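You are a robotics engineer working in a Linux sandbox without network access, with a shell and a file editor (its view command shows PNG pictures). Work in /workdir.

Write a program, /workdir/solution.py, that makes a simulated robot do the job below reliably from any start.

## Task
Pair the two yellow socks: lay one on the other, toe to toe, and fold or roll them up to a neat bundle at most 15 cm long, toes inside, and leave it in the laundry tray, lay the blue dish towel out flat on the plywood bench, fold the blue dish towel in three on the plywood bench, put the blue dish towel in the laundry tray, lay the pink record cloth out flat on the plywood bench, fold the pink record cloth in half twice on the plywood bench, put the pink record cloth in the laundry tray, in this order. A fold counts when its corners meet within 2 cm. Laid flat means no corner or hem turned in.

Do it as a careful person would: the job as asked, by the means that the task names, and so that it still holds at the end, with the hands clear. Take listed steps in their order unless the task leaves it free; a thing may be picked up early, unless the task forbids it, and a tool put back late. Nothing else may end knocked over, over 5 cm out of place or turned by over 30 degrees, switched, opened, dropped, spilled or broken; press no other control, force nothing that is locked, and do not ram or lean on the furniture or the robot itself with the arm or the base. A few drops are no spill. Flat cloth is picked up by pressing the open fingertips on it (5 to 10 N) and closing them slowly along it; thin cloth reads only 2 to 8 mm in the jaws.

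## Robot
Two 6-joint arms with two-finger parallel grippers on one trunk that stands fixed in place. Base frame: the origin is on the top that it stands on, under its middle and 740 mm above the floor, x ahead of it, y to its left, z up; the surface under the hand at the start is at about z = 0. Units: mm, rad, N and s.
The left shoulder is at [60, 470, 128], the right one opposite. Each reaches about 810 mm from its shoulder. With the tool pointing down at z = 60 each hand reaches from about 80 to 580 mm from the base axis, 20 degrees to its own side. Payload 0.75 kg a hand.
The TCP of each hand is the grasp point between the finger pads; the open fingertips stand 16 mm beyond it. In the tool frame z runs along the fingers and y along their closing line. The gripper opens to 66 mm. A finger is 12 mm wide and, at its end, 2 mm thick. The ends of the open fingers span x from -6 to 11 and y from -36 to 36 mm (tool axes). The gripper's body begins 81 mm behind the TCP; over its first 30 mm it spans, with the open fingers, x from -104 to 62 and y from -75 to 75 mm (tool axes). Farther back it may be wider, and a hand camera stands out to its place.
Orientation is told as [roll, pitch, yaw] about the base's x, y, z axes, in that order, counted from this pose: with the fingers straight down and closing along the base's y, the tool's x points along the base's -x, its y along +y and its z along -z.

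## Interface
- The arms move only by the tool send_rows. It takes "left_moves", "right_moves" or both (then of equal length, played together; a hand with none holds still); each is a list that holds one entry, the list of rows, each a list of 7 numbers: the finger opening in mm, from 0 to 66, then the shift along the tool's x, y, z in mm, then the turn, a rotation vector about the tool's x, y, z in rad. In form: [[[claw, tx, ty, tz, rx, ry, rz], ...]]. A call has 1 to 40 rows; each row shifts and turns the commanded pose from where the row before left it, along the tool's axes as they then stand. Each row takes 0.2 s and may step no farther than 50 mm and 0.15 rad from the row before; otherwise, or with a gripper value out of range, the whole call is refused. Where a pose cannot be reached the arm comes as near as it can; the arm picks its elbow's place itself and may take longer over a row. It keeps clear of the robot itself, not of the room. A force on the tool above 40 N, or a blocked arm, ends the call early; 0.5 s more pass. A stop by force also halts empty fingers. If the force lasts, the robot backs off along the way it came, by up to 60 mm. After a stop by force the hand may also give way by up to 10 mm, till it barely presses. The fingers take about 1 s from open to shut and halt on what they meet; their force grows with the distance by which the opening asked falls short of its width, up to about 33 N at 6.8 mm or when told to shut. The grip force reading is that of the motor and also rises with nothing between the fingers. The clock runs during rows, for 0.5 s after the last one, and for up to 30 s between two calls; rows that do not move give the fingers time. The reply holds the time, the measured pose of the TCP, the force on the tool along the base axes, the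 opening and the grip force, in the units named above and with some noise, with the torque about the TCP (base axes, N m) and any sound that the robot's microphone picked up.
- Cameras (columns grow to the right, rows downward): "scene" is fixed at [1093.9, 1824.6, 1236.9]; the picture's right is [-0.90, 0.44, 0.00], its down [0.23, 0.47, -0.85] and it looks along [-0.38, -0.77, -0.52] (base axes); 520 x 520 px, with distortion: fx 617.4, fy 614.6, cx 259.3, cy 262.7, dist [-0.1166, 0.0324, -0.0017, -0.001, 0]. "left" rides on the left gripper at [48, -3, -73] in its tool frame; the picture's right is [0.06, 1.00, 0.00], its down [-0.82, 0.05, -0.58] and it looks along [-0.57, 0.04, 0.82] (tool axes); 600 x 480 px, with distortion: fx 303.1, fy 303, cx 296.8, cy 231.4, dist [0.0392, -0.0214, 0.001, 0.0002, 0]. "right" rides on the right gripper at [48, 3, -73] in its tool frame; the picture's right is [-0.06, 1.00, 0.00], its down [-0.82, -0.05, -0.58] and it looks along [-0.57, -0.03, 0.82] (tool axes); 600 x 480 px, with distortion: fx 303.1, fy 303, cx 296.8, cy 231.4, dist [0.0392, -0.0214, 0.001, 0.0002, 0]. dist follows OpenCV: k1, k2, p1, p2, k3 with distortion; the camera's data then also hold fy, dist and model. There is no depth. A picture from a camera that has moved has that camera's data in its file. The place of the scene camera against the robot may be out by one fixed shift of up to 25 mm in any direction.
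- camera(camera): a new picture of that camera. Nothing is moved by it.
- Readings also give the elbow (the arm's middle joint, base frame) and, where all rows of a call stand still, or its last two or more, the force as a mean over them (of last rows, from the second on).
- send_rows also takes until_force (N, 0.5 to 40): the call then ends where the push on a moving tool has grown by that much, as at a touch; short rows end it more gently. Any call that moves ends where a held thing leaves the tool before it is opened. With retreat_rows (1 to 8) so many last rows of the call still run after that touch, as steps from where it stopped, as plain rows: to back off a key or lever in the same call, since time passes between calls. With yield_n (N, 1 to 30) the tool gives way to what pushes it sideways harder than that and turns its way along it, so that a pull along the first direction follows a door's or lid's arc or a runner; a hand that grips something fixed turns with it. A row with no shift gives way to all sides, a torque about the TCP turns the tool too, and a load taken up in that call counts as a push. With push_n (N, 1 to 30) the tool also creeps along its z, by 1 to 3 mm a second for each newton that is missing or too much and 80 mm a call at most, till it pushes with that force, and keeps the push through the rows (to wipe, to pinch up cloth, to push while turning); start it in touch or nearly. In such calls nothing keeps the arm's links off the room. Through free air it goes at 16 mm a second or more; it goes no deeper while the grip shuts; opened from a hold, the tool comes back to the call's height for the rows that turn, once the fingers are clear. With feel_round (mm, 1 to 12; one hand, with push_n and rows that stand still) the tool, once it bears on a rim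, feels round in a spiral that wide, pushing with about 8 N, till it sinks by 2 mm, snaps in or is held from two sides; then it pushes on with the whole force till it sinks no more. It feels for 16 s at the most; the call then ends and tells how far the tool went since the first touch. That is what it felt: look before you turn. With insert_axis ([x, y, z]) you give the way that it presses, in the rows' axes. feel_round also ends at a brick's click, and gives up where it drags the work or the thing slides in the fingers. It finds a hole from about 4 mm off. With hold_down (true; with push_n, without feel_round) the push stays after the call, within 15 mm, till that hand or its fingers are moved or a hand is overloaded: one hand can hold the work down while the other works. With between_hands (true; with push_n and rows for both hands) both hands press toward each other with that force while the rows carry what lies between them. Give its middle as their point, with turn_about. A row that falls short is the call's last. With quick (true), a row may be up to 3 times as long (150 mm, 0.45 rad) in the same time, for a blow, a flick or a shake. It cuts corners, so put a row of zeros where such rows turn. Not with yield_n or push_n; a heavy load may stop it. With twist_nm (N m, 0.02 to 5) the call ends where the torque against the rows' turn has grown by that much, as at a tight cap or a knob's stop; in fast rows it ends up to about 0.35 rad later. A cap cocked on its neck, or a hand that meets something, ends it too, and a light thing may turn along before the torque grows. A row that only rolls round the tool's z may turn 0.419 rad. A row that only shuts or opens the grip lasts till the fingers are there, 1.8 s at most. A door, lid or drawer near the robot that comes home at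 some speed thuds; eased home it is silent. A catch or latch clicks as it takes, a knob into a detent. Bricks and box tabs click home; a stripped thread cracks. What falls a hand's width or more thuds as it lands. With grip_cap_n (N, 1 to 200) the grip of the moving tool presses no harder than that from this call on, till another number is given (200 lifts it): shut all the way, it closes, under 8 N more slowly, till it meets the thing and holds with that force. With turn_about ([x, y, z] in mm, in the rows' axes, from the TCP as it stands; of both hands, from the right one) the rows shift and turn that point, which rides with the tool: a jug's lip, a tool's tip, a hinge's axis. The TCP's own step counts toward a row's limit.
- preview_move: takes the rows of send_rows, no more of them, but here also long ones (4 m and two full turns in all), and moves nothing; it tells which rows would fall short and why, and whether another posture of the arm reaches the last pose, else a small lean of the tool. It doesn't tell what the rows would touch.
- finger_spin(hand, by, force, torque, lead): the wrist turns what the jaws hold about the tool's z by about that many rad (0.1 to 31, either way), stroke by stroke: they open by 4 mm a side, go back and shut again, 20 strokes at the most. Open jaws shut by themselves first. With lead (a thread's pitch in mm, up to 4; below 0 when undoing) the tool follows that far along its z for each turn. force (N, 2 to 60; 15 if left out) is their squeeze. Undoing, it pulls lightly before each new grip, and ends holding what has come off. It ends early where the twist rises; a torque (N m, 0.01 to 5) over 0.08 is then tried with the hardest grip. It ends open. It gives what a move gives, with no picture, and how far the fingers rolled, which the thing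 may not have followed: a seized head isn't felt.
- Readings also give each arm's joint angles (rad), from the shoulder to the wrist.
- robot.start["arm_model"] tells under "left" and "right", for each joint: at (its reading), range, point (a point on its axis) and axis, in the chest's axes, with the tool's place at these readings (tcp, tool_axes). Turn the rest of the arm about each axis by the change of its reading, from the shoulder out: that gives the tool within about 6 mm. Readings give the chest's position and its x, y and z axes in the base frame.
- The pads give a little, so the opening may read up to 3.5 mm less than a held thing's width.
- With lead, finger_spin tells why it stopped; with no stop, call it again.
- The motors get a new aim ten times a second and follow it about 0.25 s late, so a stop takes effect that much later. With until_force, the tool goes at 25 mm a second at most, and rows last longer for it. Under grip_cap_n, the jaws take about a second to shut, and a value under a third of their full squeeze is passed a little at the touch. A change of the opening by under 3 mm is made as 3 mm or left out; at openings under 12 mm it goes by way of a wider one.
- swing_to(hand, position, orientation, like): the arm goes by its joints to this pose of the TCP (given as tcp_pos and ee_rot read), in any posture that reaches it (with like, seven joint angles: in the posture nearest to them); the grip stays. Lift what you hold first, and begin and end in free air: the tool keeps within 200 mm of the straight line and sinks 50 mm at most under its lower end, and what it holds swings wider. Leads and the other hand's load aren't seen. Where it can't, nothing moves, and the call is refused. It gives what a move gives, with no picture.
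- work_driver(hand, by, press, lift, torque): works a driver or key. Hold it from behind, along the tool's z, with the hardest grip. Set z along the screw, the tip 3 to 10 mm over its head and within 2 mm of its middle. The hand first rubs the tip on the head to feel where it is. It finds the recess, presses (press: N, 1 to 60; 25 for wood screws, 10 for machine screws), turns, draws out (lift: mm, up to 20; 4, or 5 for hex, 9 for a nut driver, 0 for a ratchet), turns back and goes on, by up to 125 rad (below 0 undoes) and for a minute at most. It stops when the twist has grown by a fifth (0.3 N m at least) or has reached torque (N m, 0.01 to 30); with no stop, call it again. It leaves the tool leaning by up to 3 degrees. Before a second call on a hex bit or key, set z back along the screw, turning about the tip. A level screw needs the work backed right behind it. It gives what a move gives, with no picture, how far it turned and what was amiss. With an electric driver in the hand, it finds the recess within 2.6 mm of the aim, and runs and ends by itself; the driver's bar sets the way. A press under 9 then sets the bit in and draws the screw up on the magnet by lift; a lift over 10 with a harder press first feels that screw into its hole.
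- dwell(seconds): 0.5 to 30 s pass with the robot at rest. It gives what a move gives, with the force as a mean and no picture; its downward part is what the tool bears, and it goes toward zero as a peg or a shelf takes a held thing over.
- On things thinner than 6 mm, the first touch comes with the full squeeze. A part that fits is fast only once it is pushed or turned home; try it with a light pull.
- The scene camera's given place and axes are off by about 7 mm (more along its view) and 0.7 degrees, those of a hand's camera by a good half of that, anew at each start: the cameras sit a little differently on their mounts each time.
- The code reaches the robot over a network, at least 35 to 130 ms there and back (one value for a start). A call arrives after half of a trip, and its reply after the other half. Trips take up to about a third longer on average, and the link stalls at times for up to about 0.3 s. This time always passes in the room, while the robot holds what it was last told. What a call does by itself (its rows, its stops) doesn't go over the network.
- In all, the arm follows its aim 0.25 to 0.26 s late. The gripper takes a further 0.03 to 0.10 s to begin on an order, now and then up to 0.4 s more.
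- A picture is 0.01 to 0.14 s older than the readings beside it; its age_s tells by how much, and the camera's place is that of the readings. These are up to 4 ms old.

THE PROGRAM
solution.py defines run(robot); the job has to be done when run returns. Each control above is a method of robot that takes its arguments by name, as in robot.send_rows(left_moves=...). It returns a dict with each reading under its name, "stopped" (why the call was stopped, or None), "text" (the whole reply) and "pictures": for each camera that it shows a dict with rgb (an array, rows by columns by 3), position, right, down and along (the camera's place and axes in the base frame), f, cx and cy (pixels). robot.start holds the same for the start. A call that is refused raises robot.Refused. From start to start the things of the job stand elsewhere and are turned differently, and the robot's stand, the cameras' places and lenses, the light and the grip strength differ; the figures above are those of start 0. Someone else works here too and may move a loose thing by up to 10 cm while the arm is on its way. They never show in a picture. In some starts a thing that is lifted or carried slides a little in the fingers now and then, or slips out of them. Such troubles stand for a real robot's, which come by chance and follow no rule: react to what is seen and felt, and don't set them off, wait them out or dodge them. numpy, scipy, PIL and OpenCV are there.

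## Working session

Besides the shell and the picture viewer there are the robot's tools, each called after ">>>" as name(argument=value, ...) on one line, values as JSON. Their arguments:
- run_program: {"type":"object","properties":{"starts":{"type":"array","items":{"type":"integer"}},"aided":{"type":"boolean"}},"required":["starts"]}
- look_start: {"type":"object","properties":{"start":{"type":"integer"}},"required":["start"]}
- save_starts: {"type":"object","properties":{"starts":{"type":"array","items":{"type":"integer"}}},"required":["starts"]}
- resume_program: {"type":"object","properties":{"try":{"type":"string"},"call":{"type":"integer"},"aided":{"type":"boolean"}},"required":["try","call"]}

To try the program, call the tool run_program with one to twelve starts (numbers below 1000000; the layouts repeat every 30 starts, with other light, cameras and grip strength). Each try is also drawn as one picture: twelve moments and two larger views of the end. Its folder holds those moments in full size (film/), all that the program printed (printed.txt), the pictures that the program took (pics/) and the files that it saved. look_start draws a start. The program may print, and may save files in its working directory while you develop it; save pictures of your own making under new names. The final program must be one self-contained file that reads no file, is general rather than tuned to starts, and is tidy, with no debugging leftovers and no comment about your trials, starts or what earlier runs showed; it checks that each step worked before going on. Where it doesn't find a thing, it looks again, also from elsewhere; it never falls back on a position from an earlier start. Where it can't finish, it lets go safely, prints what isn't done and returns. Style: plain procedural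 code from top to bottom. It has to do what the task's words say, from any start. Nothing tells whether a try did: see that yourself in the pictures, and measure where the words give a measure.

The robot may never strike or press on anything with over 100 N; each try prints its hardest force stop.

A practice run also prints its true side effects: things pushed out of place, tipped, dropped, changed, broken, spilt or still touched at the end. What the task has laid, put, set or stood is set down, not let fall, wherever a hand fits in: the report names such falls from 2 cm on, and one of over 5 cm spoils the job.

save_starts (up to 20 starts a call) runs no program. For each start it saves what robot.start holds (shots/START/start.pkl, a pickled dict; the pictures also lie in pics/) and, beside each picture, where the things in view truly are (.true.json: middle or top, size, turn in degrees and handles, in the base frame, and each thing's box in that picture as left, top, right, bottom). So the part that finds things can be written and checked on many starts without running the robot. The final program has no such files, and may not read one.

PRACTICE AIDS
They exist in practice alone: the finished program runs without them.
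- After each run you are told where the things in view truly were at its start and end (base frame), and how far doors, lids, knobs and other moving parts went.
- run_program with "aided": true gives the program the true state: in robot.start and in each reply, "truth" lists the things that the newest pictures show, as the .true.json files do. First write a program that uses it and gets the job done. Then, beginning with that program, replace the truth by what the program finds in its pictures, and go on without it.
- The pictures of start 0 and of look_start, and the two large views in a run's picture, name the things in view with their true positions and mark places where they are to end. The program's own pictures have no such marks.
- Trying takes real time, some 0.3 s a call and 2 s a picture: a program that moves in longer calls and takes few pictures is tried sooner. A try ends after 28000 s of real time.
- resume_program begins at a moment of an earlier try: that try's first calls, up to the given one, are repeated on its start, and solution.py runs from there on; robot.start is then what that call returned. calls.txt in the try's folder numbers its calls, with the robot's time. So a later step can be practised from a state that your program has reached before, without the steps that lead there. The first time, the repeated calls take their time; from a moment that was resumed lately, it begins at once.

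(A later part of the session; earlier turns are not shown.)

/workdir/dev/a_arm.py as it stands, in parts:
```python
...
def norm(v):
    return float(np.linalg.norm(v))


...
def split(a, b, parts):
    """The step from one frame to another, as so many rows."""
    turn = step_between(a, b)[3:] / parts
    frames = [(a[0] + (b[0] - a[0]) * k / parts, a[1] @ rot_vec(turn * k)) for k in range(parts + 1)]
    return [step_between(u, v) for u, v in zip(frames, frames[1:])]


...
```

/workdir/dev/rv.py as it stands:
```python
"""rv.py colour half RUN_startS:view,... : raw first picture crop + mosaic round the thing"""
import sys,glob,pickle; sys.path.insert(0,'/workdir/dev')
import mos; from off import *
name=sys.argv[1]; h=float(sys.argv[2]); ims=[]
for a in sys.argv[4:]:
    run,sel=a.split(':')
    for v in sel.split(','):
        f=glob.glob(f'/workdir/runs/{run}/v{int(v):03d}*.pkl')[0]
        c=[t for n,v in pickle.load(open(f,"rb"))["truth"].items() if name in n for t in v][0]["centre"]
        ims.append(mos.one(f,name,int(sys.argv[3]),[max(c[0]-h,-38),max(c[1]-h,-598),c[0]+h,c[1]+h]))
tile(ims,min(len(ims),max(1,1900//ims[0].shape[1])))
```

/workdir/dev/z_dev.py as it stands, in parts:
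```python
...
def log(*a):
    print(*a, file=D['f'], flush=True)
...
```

View /workdir/pics/v.png

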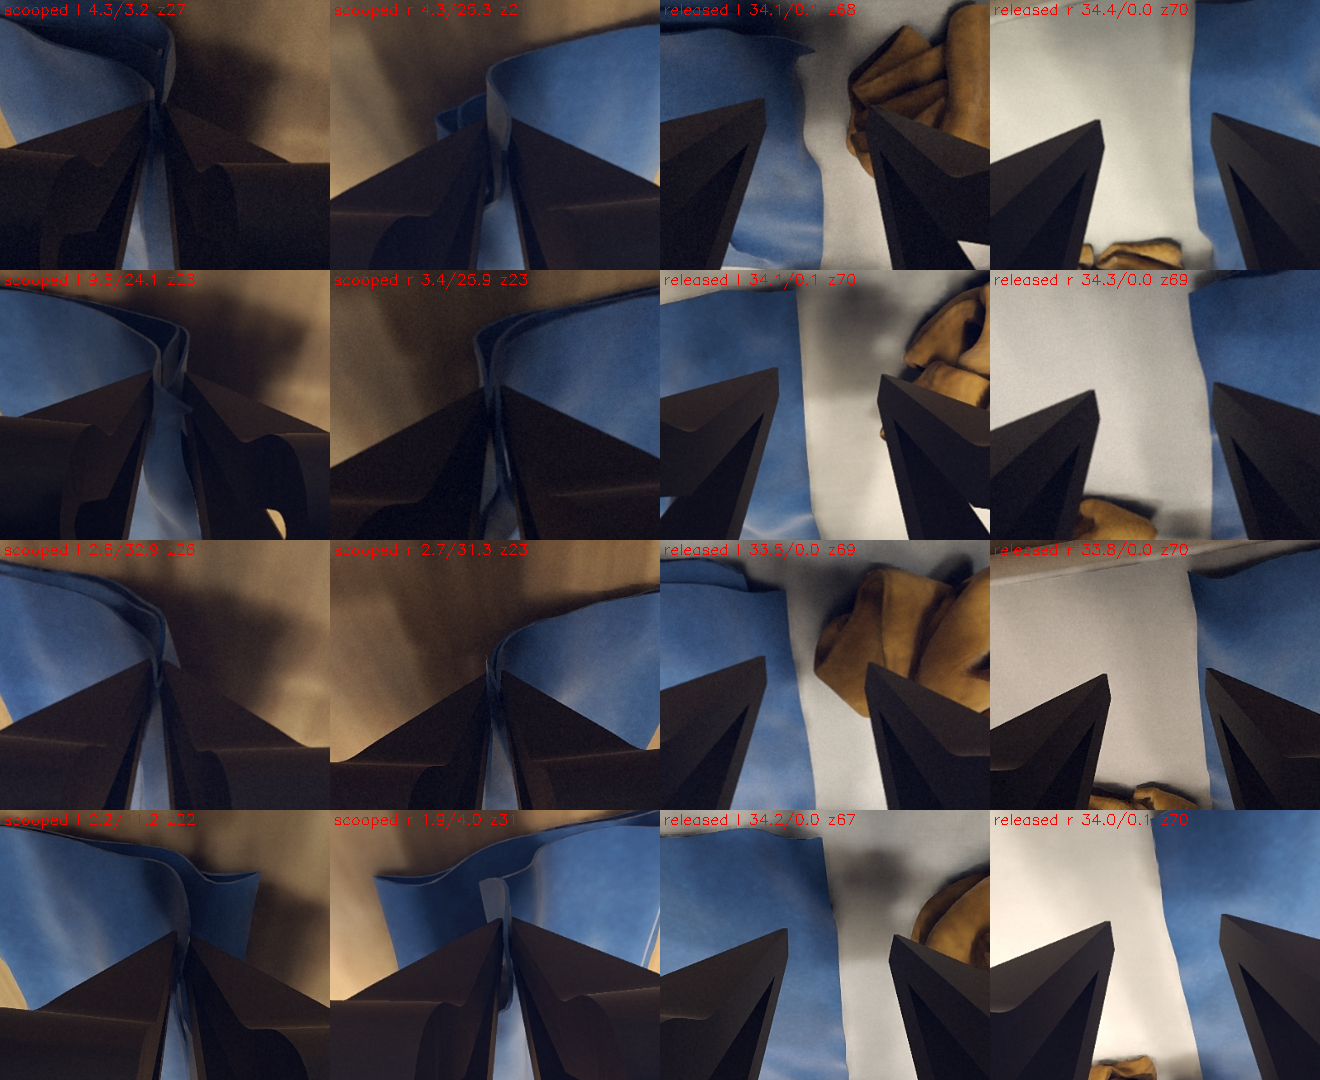

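```bash
cd /workdir/dev; cat > ab.py <<'EOF'
"""ridge: how much each side was drawn in, by opening"""
import re,glob,sys,numpy as np,ast
def cs(l):
    m=re.search(r'view (\d+) t (\S+) (\[\[.*?\]\]) open (\S+) top (\S+)',l); return m and np.array(ast.literal_eval(m.group(3)))
def hands(l): return {m[0]:(np.array(m[1].split(),float),np.array(m[2].split(),float),float(m[3])) for m in re.findall(r'\| ([lr]) \[([^\]]*)\] \[([^\]]*)\] lag\[[^\]]*\] Fz=(\S+)',l)}
out=[]
for R in sys.argv[1:]:
  for d in sorted(glob.glob('/workdir/runs/%s_start*'%R),key=lambda d:int(d.split('start')[1])):
    L=open(d+'/log.txt').read().split('\n'); flat=None; cw=None
    for i,l in enumerate(L):
        w=l.split()
        if not l.startswith('RES'): continue
        if w[1] in('skew','flatten'): flat=cs(l); cw=None
        if w[1]=='crease': cw=w[2]
        if w[1]=='pinch' and cw: pr=hands(L[i-2]); up=hands(L[i-1]); op={h:float(o) for h,o in re.findall(r"'([lr])\w+': '[^']*-> (\S+?)/",l)}
        if w[1]=='fold' and cw and flat is not None and len(pr)==2:
            held=cs(l); bx=np.array(ast.literal_eval(l.split('fold ')[1].split(' here')[0])); way=np.sign(bx[2,0]-bx[0,0]); c0=flat; m=c0.mean(0)
            big=max(np.linalg.norm(a-b) for a in c0 for b in c0)>420; s=''
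            for h in 'lr':
                a,b=[[j for j in range(4) if ((c0[j,0]-m[0])*way>0)==lead and (c0[j,1]>m[1])==(h=='l')][0] for lead in (0,1)]
                ax=(c0[b]-c0[a])[:2]; ax=ax/np.linalg.norm(ax)
                yaw=pr[h][1][0]; cl=np.array([-np.sin(yaw),np.cos(yaw)]); cl*=np.sign(cl@ax)
                aim=(pr[h][0][:2]-c0[a,:2])@ax; rest=(c0[b,:2]-pr[h][0][:2])@ax
                ha=(up[h][0][:2]-held[a,:2])@ax; hb=(held[b,:2]-up[h][0][:2])@ax
                s+=' | %s t%+.3f F%2.0f op%.1f aim %3.0f/%3.0f z%2d,%2d held %3.0f/%3.0f'%(h,pr[h][1][1:]@cl,pr[h][2],op[h],aim,rest,c0[a,2],c0[b,2],ha,hb)
            res=next((x for x in L[i:] if x.startswith('RES size')),'')
            out.append(('B' if big else 'P')+cw[:2]+('A' if way>0 else 'T')+' '+d[-4:]+s+' '+' '.join(res.split()[2:4])); cw=None
print('\n'.join(sorted(out)))
EOF
python3 ab.py 045; grep "RES" ../runs/045_start1104/log.txt | grep "flat?\|calib\|fold " | cut -c1-260 | head -8; grep -v "^\[\|^RES" ../runs/045_start1104/log.txt | head -8; python3 rv.py pink 200 1 045_start1104:19,22,46,49,71,74
```

```text
B44A 1095 | l t-0.004 F12 op2.4 aim 135/264 z 1, 8 held 114/228 | r t-0.002 F13 op2.4 aim 137/269 z 4, 8 held 115/227 [142.56 282.76]
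B44A 1097 | l t-0.004 F18 op2.0 aim 131/276 z11, 3 held  96/231 | r t-0.008 F20 op2.0 aim 132/272 z 8,12 held 102/240 [138.2 283.52]
B44A 1099 | l t-0.005 F18 op2.7 aim 118/277 z10,10 held 100/243 | r t+0.005 F17 op2.3 aim 130/277 z 7, 4 held 112/238 [171.42 279.15]
B44T 1101 | l t+0.000 F17 op2.4 aim 137/273 z 1,12 held 120/225 | r t+0.009 F14 op1.6 aim 142/241 z 9,17 held 118/188 [143.56 270.05]
B60A 1093 | l t-0.004 F13 op2.8 aim 140/261 z 5,16 held 100/215 | r t+0.008 F16 op2.5 aim 142/266 z 8, 1 held 116/207 [136.37 283.79]
B60A 1095 | l t-0.002 F12 op2.9 aim 140/264 z 1,10 held 110/216 | r t-0.002 F11 op2.9 aim 128/267 z 1, 9 held  94/214 
B60A 1097 | l t-0.002 F11 op3.1 aim 134/276 z 1, 4 held  97/217 | r t+0.005 F14 op2.6 aim 139/272 z 1,12 held  93/216 [141.42 297.4
B60A 1097 | l t-0.006 F13 op2.7 aim 139/270 z 1, 1 held 118/221 | r t+0.002 F17 op2.7 aim 138/268 z 1, 1 held 109/212 [145.23 284.07]
B60A 1099 | l t-0.007 F16 op2.7 aim 133/280 z 5, 9 held 109/238 | r t+0.004 F13 op2.7 aim 131/277 z 1,10 held 110/227 [172.91 275.28]
B60T 1099 | l t+0.012 F12 op3.0 aim 148/262 z 1,13 held 117/203 | r t+0.011 F14 op3.0 aim 147/265 z 1, 6 held 120/177 [145.88 290.32]
P44A 1103 | l t+0.001 F17 op1.5 aim 119/131 z14, 1 held 104/101 | r t-0.003 F14 op1.5 aim 135/122 z 1,15 held 111/ 94 [136.59 256.44]
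P44A 1104 | l t-0.000 F17 op1.9 aim 124/133 z11, 3 held 109/ 88 | r t-0.000 F12 op1.9 aim 126/126 z10, 1 held  87/102 [140.48 292.97]
P44A 1106 | l t-0.002 F16 op1.9 aim 122/129 z 3, 1 held 109/104 | r t-0.003 F12 op2.3 aim 120/139 z 9, 2 held  99/110 [131.4 266.65]
P44A 1109 | l t-0.003 F16 op1.9 aim 131/132 z 1, 1 held 113/100 | r t-0.007 F12 op1.9 aim 125/133 z 3, 1 held 111/103 [130. 272.]
P44T 1102 | l t-0.002 F15 op1.9 aim 130/125 z 3, 1 held 114/ 93 | r t+0.002 F12 op2.2 aim 127/119 z 9, 1 held 112/ 97 [130.55 268.76]
P44T 1108 | l t-0.006 F12 op2.2 aim 119/133 z 1, 1 held 102/104 | r t-0.012 F15 op1.9 aim 122/135 z 1, 1 held 109/ 98 [130. 270.]
P60A 1102 | l t+0.002 F18 op1.9 aim 119/138 z 1, 1 held  88/112 | r t-0.000 F14 op2.2 aim 117/141 z 1,18 held  87/ 95 [133.33 269.36]
P60A 1103 | l t+0.001 F13 op2.3 aim 129/132 z 1, 1 held  98/100 | r t+0.010 F18 op2.1 aim 134/126 z 1,18 held  93/ 93 [130.5 266.5]
P60A 1104 | l t-0.000 F14 op1.9 aim 125/131 z12, 3 held  90/ 81 | r t-0.004 F13 op2.0 aim 133/120 z13, 1 held  94/ 92 [131.27 292.2
P60A 1104 | l t-0.000 F17 op8.8 aim 121/136 z 8, 3 held  94/ 97 | r t+0.012 F16 op10.5 aim 128/126 z 7, 1 held 101/ 96 [137.1 283.37]
P60A 1106 | l t-0.002 F13 op2.3 aim 118/131 z10, 1 held  84/ 97 | r t-0.004 F15 op2.7 aim 117/141 z 9, 3 held  84/ 76 [133.78 275.6
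P60A 1108 | l t+0.004 F16 op0.0 aim 135/119 z 8,21 held 140/ 57 | r t-0.000 F11 op1.9 aim 135/126 z10, 9 held 109/ 69 [206.68 267.42]
P60T 1102 | l t+0.003 F14 op2.2 aim 129/125 z10, 1 held 117/ 80 | r t+0.001 F12 op2.6 aim 137/117 z 6,13 held  97/ 83 [135.21 271.62]
P60T 1108 | l t-0.003 F13 op2.4 aim 119/144 z12, 1 held  86/114 | r t-0.003 F12 op1.9 aim 117/140 z12, 2 held  82/110 [132.68 271.95]
P60T 1109 | l t+0.002 F15 op1.9 aim 123/137 z10, 1 held  80/ 81 | r t+0.006 F12 op2.2 aim 129/131 z 1, 1 held  91/ 94 [131.14 280.51]
RES flat? [[259.0, 263.0], [274.0, 277.0]] 13.3 [[233.0, -79.0], [247.0, 21.0], [229.0, 121.0], [419.0, -82.0], [404.0, 20.0], [419.0, 121.0]]
RES flat? [[258.0, 267.0], [274.0, 274.0]] 11.3 []
RES fold [[194.0, -116.0], [194.0, 158.0], [451.0, -116.0], [461.0, 158.0]] here {'left': array([-4.,  0.]), 'right': array([0., 0.])} view 20 t 211.1 [[262, -126, 8], [451, -113, 1], [442, 153, 2], [245, 135, 10]] open 0.75 top 38.0 size None
RES flat? [[262.0, 260.0], [285.0, 271.0]] 16.2 [[225.0, -76.0], [237.0, 30.0], [219.0, 134.0], [413.0, -60.0], [391.0, 105.0]]
RES flat? [[258.0, 260.0], [278.0, 274.0]] 16.7 [[225.0, -69.0], [240.0, 33.0], [225.0, 135.0], [409.0, -66.0], [395.0, 34.0], [411.0, 135.0]]
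RES flat? [[260.0, 260.0], [274.0, 278.0]] 15.4 [[233.0, -80.0], [248.0, 19.0], [232.0, 120.0], [420.0, -90.0], [404.0, 13.0], [419.0, 115.0]]
RES flat? [[258.0, 261.0], [271.0, 280.0]] 15.4 [[234.0, -77.0], [248.0, 87.0], [417.0, -92.0], [403.0, 13.0], [419.0, 115.0]]
RES flat? [[260.0, 260.0], [278.0, 278.0]] 17.5 [[232.0, -81.0], [245.0, 21.0], [229.0, 123.0], [418.0, -81.0], [401.0, 21.0], [415.0, 123.0]]
    drift left [ 2. 14.] 0.92
    drift right [ 2. -2.] 0.98
    drift left [0. 0.] 0.93
    drift right [2. 2.] 0.98
    drift left [0. 2.] 0.97
    drift right [0. 2.] 0.99
    drift left [-4.  0.] 0.98
    drift right [0. 0.] 0.98
```

View /workdir/pics/v.png

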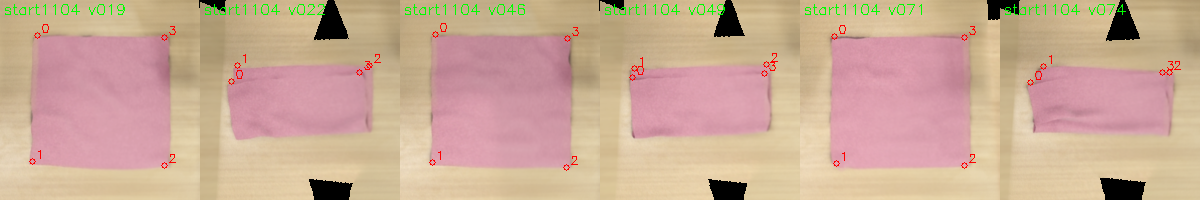

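```bash
cd /workdir/dev; cat fv.py | head -30; python3 fv.py 045 1101:blue:200:460 1095:blue:470:730; for s in 1101 1095; do grep "RES \(flatten\|flat?\|hold\|lay \|stretch\)" ../runs/045_start$s/log.txt | awk '/flatten/{t=$9} (t>200&&t<460&&FILENAME=="-"&&S==1101)||(t>470&&S==1095){print}' S=$s - | sed 's/array//g; s/ open.*//; s/\[\[[-0-9]*, [-0-9]*, [-0-9]*\].*//' | cut -c1-150; done
```

```text
"""fv.py RUN start colour t0 t1 ...: flatten steps with the grips chosen"""
import sys,glob,re,pickle; sys.path.insert(0,'/workdir/dev')
import mos; from off import *
G=mos.G; ims=[]; R=sys.argv[1]
for a in sys.argv[2:]:
    s,name,t0,t1=a.split(':'); L=[l for l in open(f'/workdir/runs/{R}_start{s}/log.txt') if l.startswith('RES')]
    idx=[i for i,l in enumerate(L) if l.split()[1]=='flatten' and float(t0)<=float(re.search(r' t (\S+)',l).group(1))<=float(t1)]
    for i in idx:
        v=int(re.search(r'view (\d+)',L[i]).group(1)); f=glob.glob(f'/workdir/runs/{R}_start{s}/v{v:03d}*.pkl')[0]
        c=[t for n,w in pickle.load(open(f,"rb"))["truth"].items() if name in n for t in w][0]["centre"]; h=230 if name=='pink' else 290
        box=[max(c[0]-h,-38),max(c[1]-h,-598),c[0]+h,c[1]+h]; m=mos.one(f,name,1,box); o=px(G,box[:2]); txt=L[i].split()[4]; pin=0
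        for l in L[i+1:]:
            w=l.split()
            if w[1] in('flatten','skew','fold'): break
            nums=[np.array([float(x) for x in q.split(',')]) for q in re.findall(r'array\(\[([^\]]*)\]\)',l)]
            if w[1]=='hold' and nums:
                txt+=' h'+w[2]
                for k in (0,2): cv2.line(m,tuple((px(G,nums[k])-o).tolist()),tuple((px(G,nums[k]-52*nums[k+1])-o).tolist()),(0,0,255),2)
            if w[1]=='trail': txt+=' tr'+w[2][0]; cv2.line(m,tuple((px(G,nums[0])-o).tolist()),tuple((px(G,nums[0]-58*nums[1])-o).tolist()),(0,0,0),2)
            if w[1]=='lay': txt+=' %s%s'%(w[2][0],w[3])
            if w[1]=='lost': txt+=' lost'
            if w[1]=='pinch': pin+=1
        cv2.putText(m,txt+' p%d'%pin,(3,m.shape[0]-6),0,0.5,(0,0,0),1); ims.append(m)
tile(ims,1900//max(i.shape[1] for i in ims))
RES flatten 5 share 0.43 view 30 t 218.9 
RES hold 2.7 ({'left': (([336.72,  11.35]), ([-0.9 , -0.44])), 'right': (([ 488.04, -288.89]), ([-0.9 , -0.44]))}, -0.4668301641724537)
RES stretch 333 352 [-9.7, 3.9] [4.9, -0.3] ['2.2/32.8', '2.9/9.3'] stopped in row 1 (right hand):
RES lay toward 333 349.0 [([ 0.6 , -0.18]), ([0.6 , 0.18])]
RES flatten 6 share 0.94 view 34 t 252.4 
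RES flat? [[268.0, 273.0], [362.0, 404.0]] 38.1 [[209.0, -240.0], [224.0, 48.0], [324.0, 30.0], [369.0, -261.0], [424.0, 43.0]]
RES hold -4.2 ({'left': (([445.18,  41.91]), ([-0.08, -1.  ])), 'right': (([204.59,  52.12]), ([-0.06, -1.  ]))}, 1.6132118408134488)
RES lay away 237 390 [([-0.05, -0.18]), ([0.  , 0.18])]
RES flatten 7 share 0.94 view 39 t 291.2 
RES flat? [[398.0, 379.0], [259.0, 269.0]] 16.1 [[213.0, -71.0], [243.0, 84.0], [536.0, -95.0], [523.0, 71.0], [375.0, -68.0], [384.0, 91.0]]
RES flatten 8 share 0.93 view 43 t 328.4 
RES flat? [[399.0, 372.0], [260.0, 269.0]] 23.2 [[237.0, 112.0], [535.0, 101.0], [214.0, -73.0], [539.0, -94.0]]
RES hold -3.7 ({'left': (([235.64, 133.33]), ([ 1.  , -0.04])), 'right': (([212.22, -94.23]), ([ 1.  , -0.06]))}, 0.10254907083999365)
RES flatten 9 share 0.91 view 48 t 361.6 
RES flat? [[415.0, 357.0], [248.0, 279.0]] 53.5 [[250.0, 112.0], [534.0, 101.0], [222.0, -41.0], [522.0, -0.0], [537.0, -99.0]]
RES hold -1.7 ({'left': (([539.05, 119.95]), ([-1.  ,  0.05])), 'right': (([ 539.31, -119.09]), ([-0.99,  0.13]))}, -0.001109390215100703)
RES lay toward 239 370 [([ 0.6 , -0.18]), ([0.6 , 0.18])]
RES flatten 10 share 0.93 view 53 t 392.0 
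RES flat? [[383.0, 421.0], [234.0, 269.0]] 33.5 [[225.0, -56.0], [521.0, -90.0], [223.0, 105.0], [380.0, -64.0], [395.0, 82.0], [500.0, 76.0]]
RES flatten 11 share 0.92 view 57 t 428.3 
RES flat? [[377.0, 418.0], [241.0, 267.0]] 36.7 [[230.0, -64.0], [524.0, -90.0], [224.0, 104.0], [382.0, -66.0], [394.0, 82.0], [499.0, 78.0]]
RES hold 0.6 ({'left': (([569.91, 110.56]), ([-1.  ,  0.04])), 'right': (([ 532.65, -118.98]), ([-0.99,  0.11]))}, 0.16092728051072935)
RES lay toward 235 370 [([ 0.6 , -0.18]), ([0.6 , 0.18])]
RES flatten 12 share 0.97 view 60 t 456.1 
RES flat? [[393.0, 403.0], [267.0, 267.0]] 9.2 []
RES flatten 4 share 0.86 view 72 t 499.8 
RES flat? [[327.0, 382.0], [277.0, 277.0]] 68.1 [[334.0, -179.0], [526.0, -68.0], [301.0, -83.0], [242.0, 0.0], [518.0, 73.0]]
RES hold -0.8 ({'left': (([234.18,  16.48]), ([0.93, 0.36])), 'right': (([ 338.23, -199.34]), ([0.93, 0.36]))}, -0.4492282650128687)
RES lay away 246 390 [([-0.05, -0.18]), ([0.  , 0.18])]
RES flatten 5 share 0.92 view 77 t 529.3 
RES flat? [[367.0, 370.0], [281.0, 278.0]] 49.0 [[286.0, -61.0], [243.0, 65.0], [539.0, -95.0], [514.0, 7.0], [519.0, 109.0]]
RES hold -0.5 ({'left': (([519.71, 130.41]), ([-1.  , -0.04])), 'right': (([ 541.06, -110.19]), ([-1.  , -0.05]))}, -0.0884996392613524)
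RES lay toward 242 370 [([ 0.6 , -0.18]), ([0.6 , 0.18])]
RES flatten 6 share 0.91 view 80 t 555.5 
RES flat? [[388.0, 336.0], [279.0, 277.0]] 58.7 [[202.0, 113.0], [464.0, 126.0], [196.0, -92.0], [214.0, 11.0], [497.0, -62.0]]
RES hold -1.4 ({'left': (([465.84, 147.94]), ([-1.  , -0.06])), 'right': (([510.74, -87.99]), ([-1.  , -0.07]))}, -0.18804967487808133)
RES flatten 7 share 0.86 view 84 t 586.3 
RES flat? [[381.0, 307.0], [280.0, 277.0]] 88.4 [[203.0, 113.0], [436.0, 125.0], [205.0, -94.0], [220.0, 9.0], [484.0, -44.0]]
RES hold -2.9 ({'left': (([197.6 , 131.21]), ([1.  , 0.07])), 'right': (([ 208.  , -115.96]), ([0.99, 0.1 ]))}, -0.04205380225781408)
RES lay away 249 390 [([-0.05, -0.18]), ([0.  , 0.18])]
RES flatten 8 share 0.90 view 89 t 615.3 
RES flat? [[370.0, 338.0], [282.0, 283.0]] 59.2 [[287.0, -83.0], [275.0, 70.0], [567.0, -94.0], [529.0, 10.0], [522.0, 111.0]]
RES hold -0.3 ({'left': (([254.18, 123.74]), ([1.  , 0.04])), 'right': (([ 270.33, -120.53]), ([1.  , 0.04]))}, -0.06601565071380211)
RES lay away 240 390 [([-0.05, -0.18]), ([0.  , 0.18])]
RES flatten 9 share 1.02 view 94 t 651.7 
RES flat? [[398.0, 412.0], [279.0, 282.0]] 24.2 [[243.0, -99.0], [209.0, 95.0], [559.0, -92.0]]
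RES flatten 10 share 1.02 view 98 t 677.9 
RES flat? [[390.0, 418.0], [278.0, 282.0]] 23.5 [[240.0, -105.0], [556.0, -94.0], [203.0, 96.0]]
RES hold -2.7 ({'left': (([201.03, 116.26]), ([1.  , 0.06])), 'right': (([ 238.45, -127.5 ]), ([1.  , 0.04]))}, -0.15233165725573983)
RES lay away 249 390 [([-0.05, -0.18]), ([0.  , 0.18])]
RES flatten 11 share 1.03 view 103 t 709.7 
RES flat? [[400.0, 406.0], [285.0, 275.0]] 15.0 [[214.0, 77.0]]
RES flatten 12 share 1.02 view 107 t 723.8 
RES flat? [[401.0, 404.0], [282.0, 277.0]] 12.5 []
```

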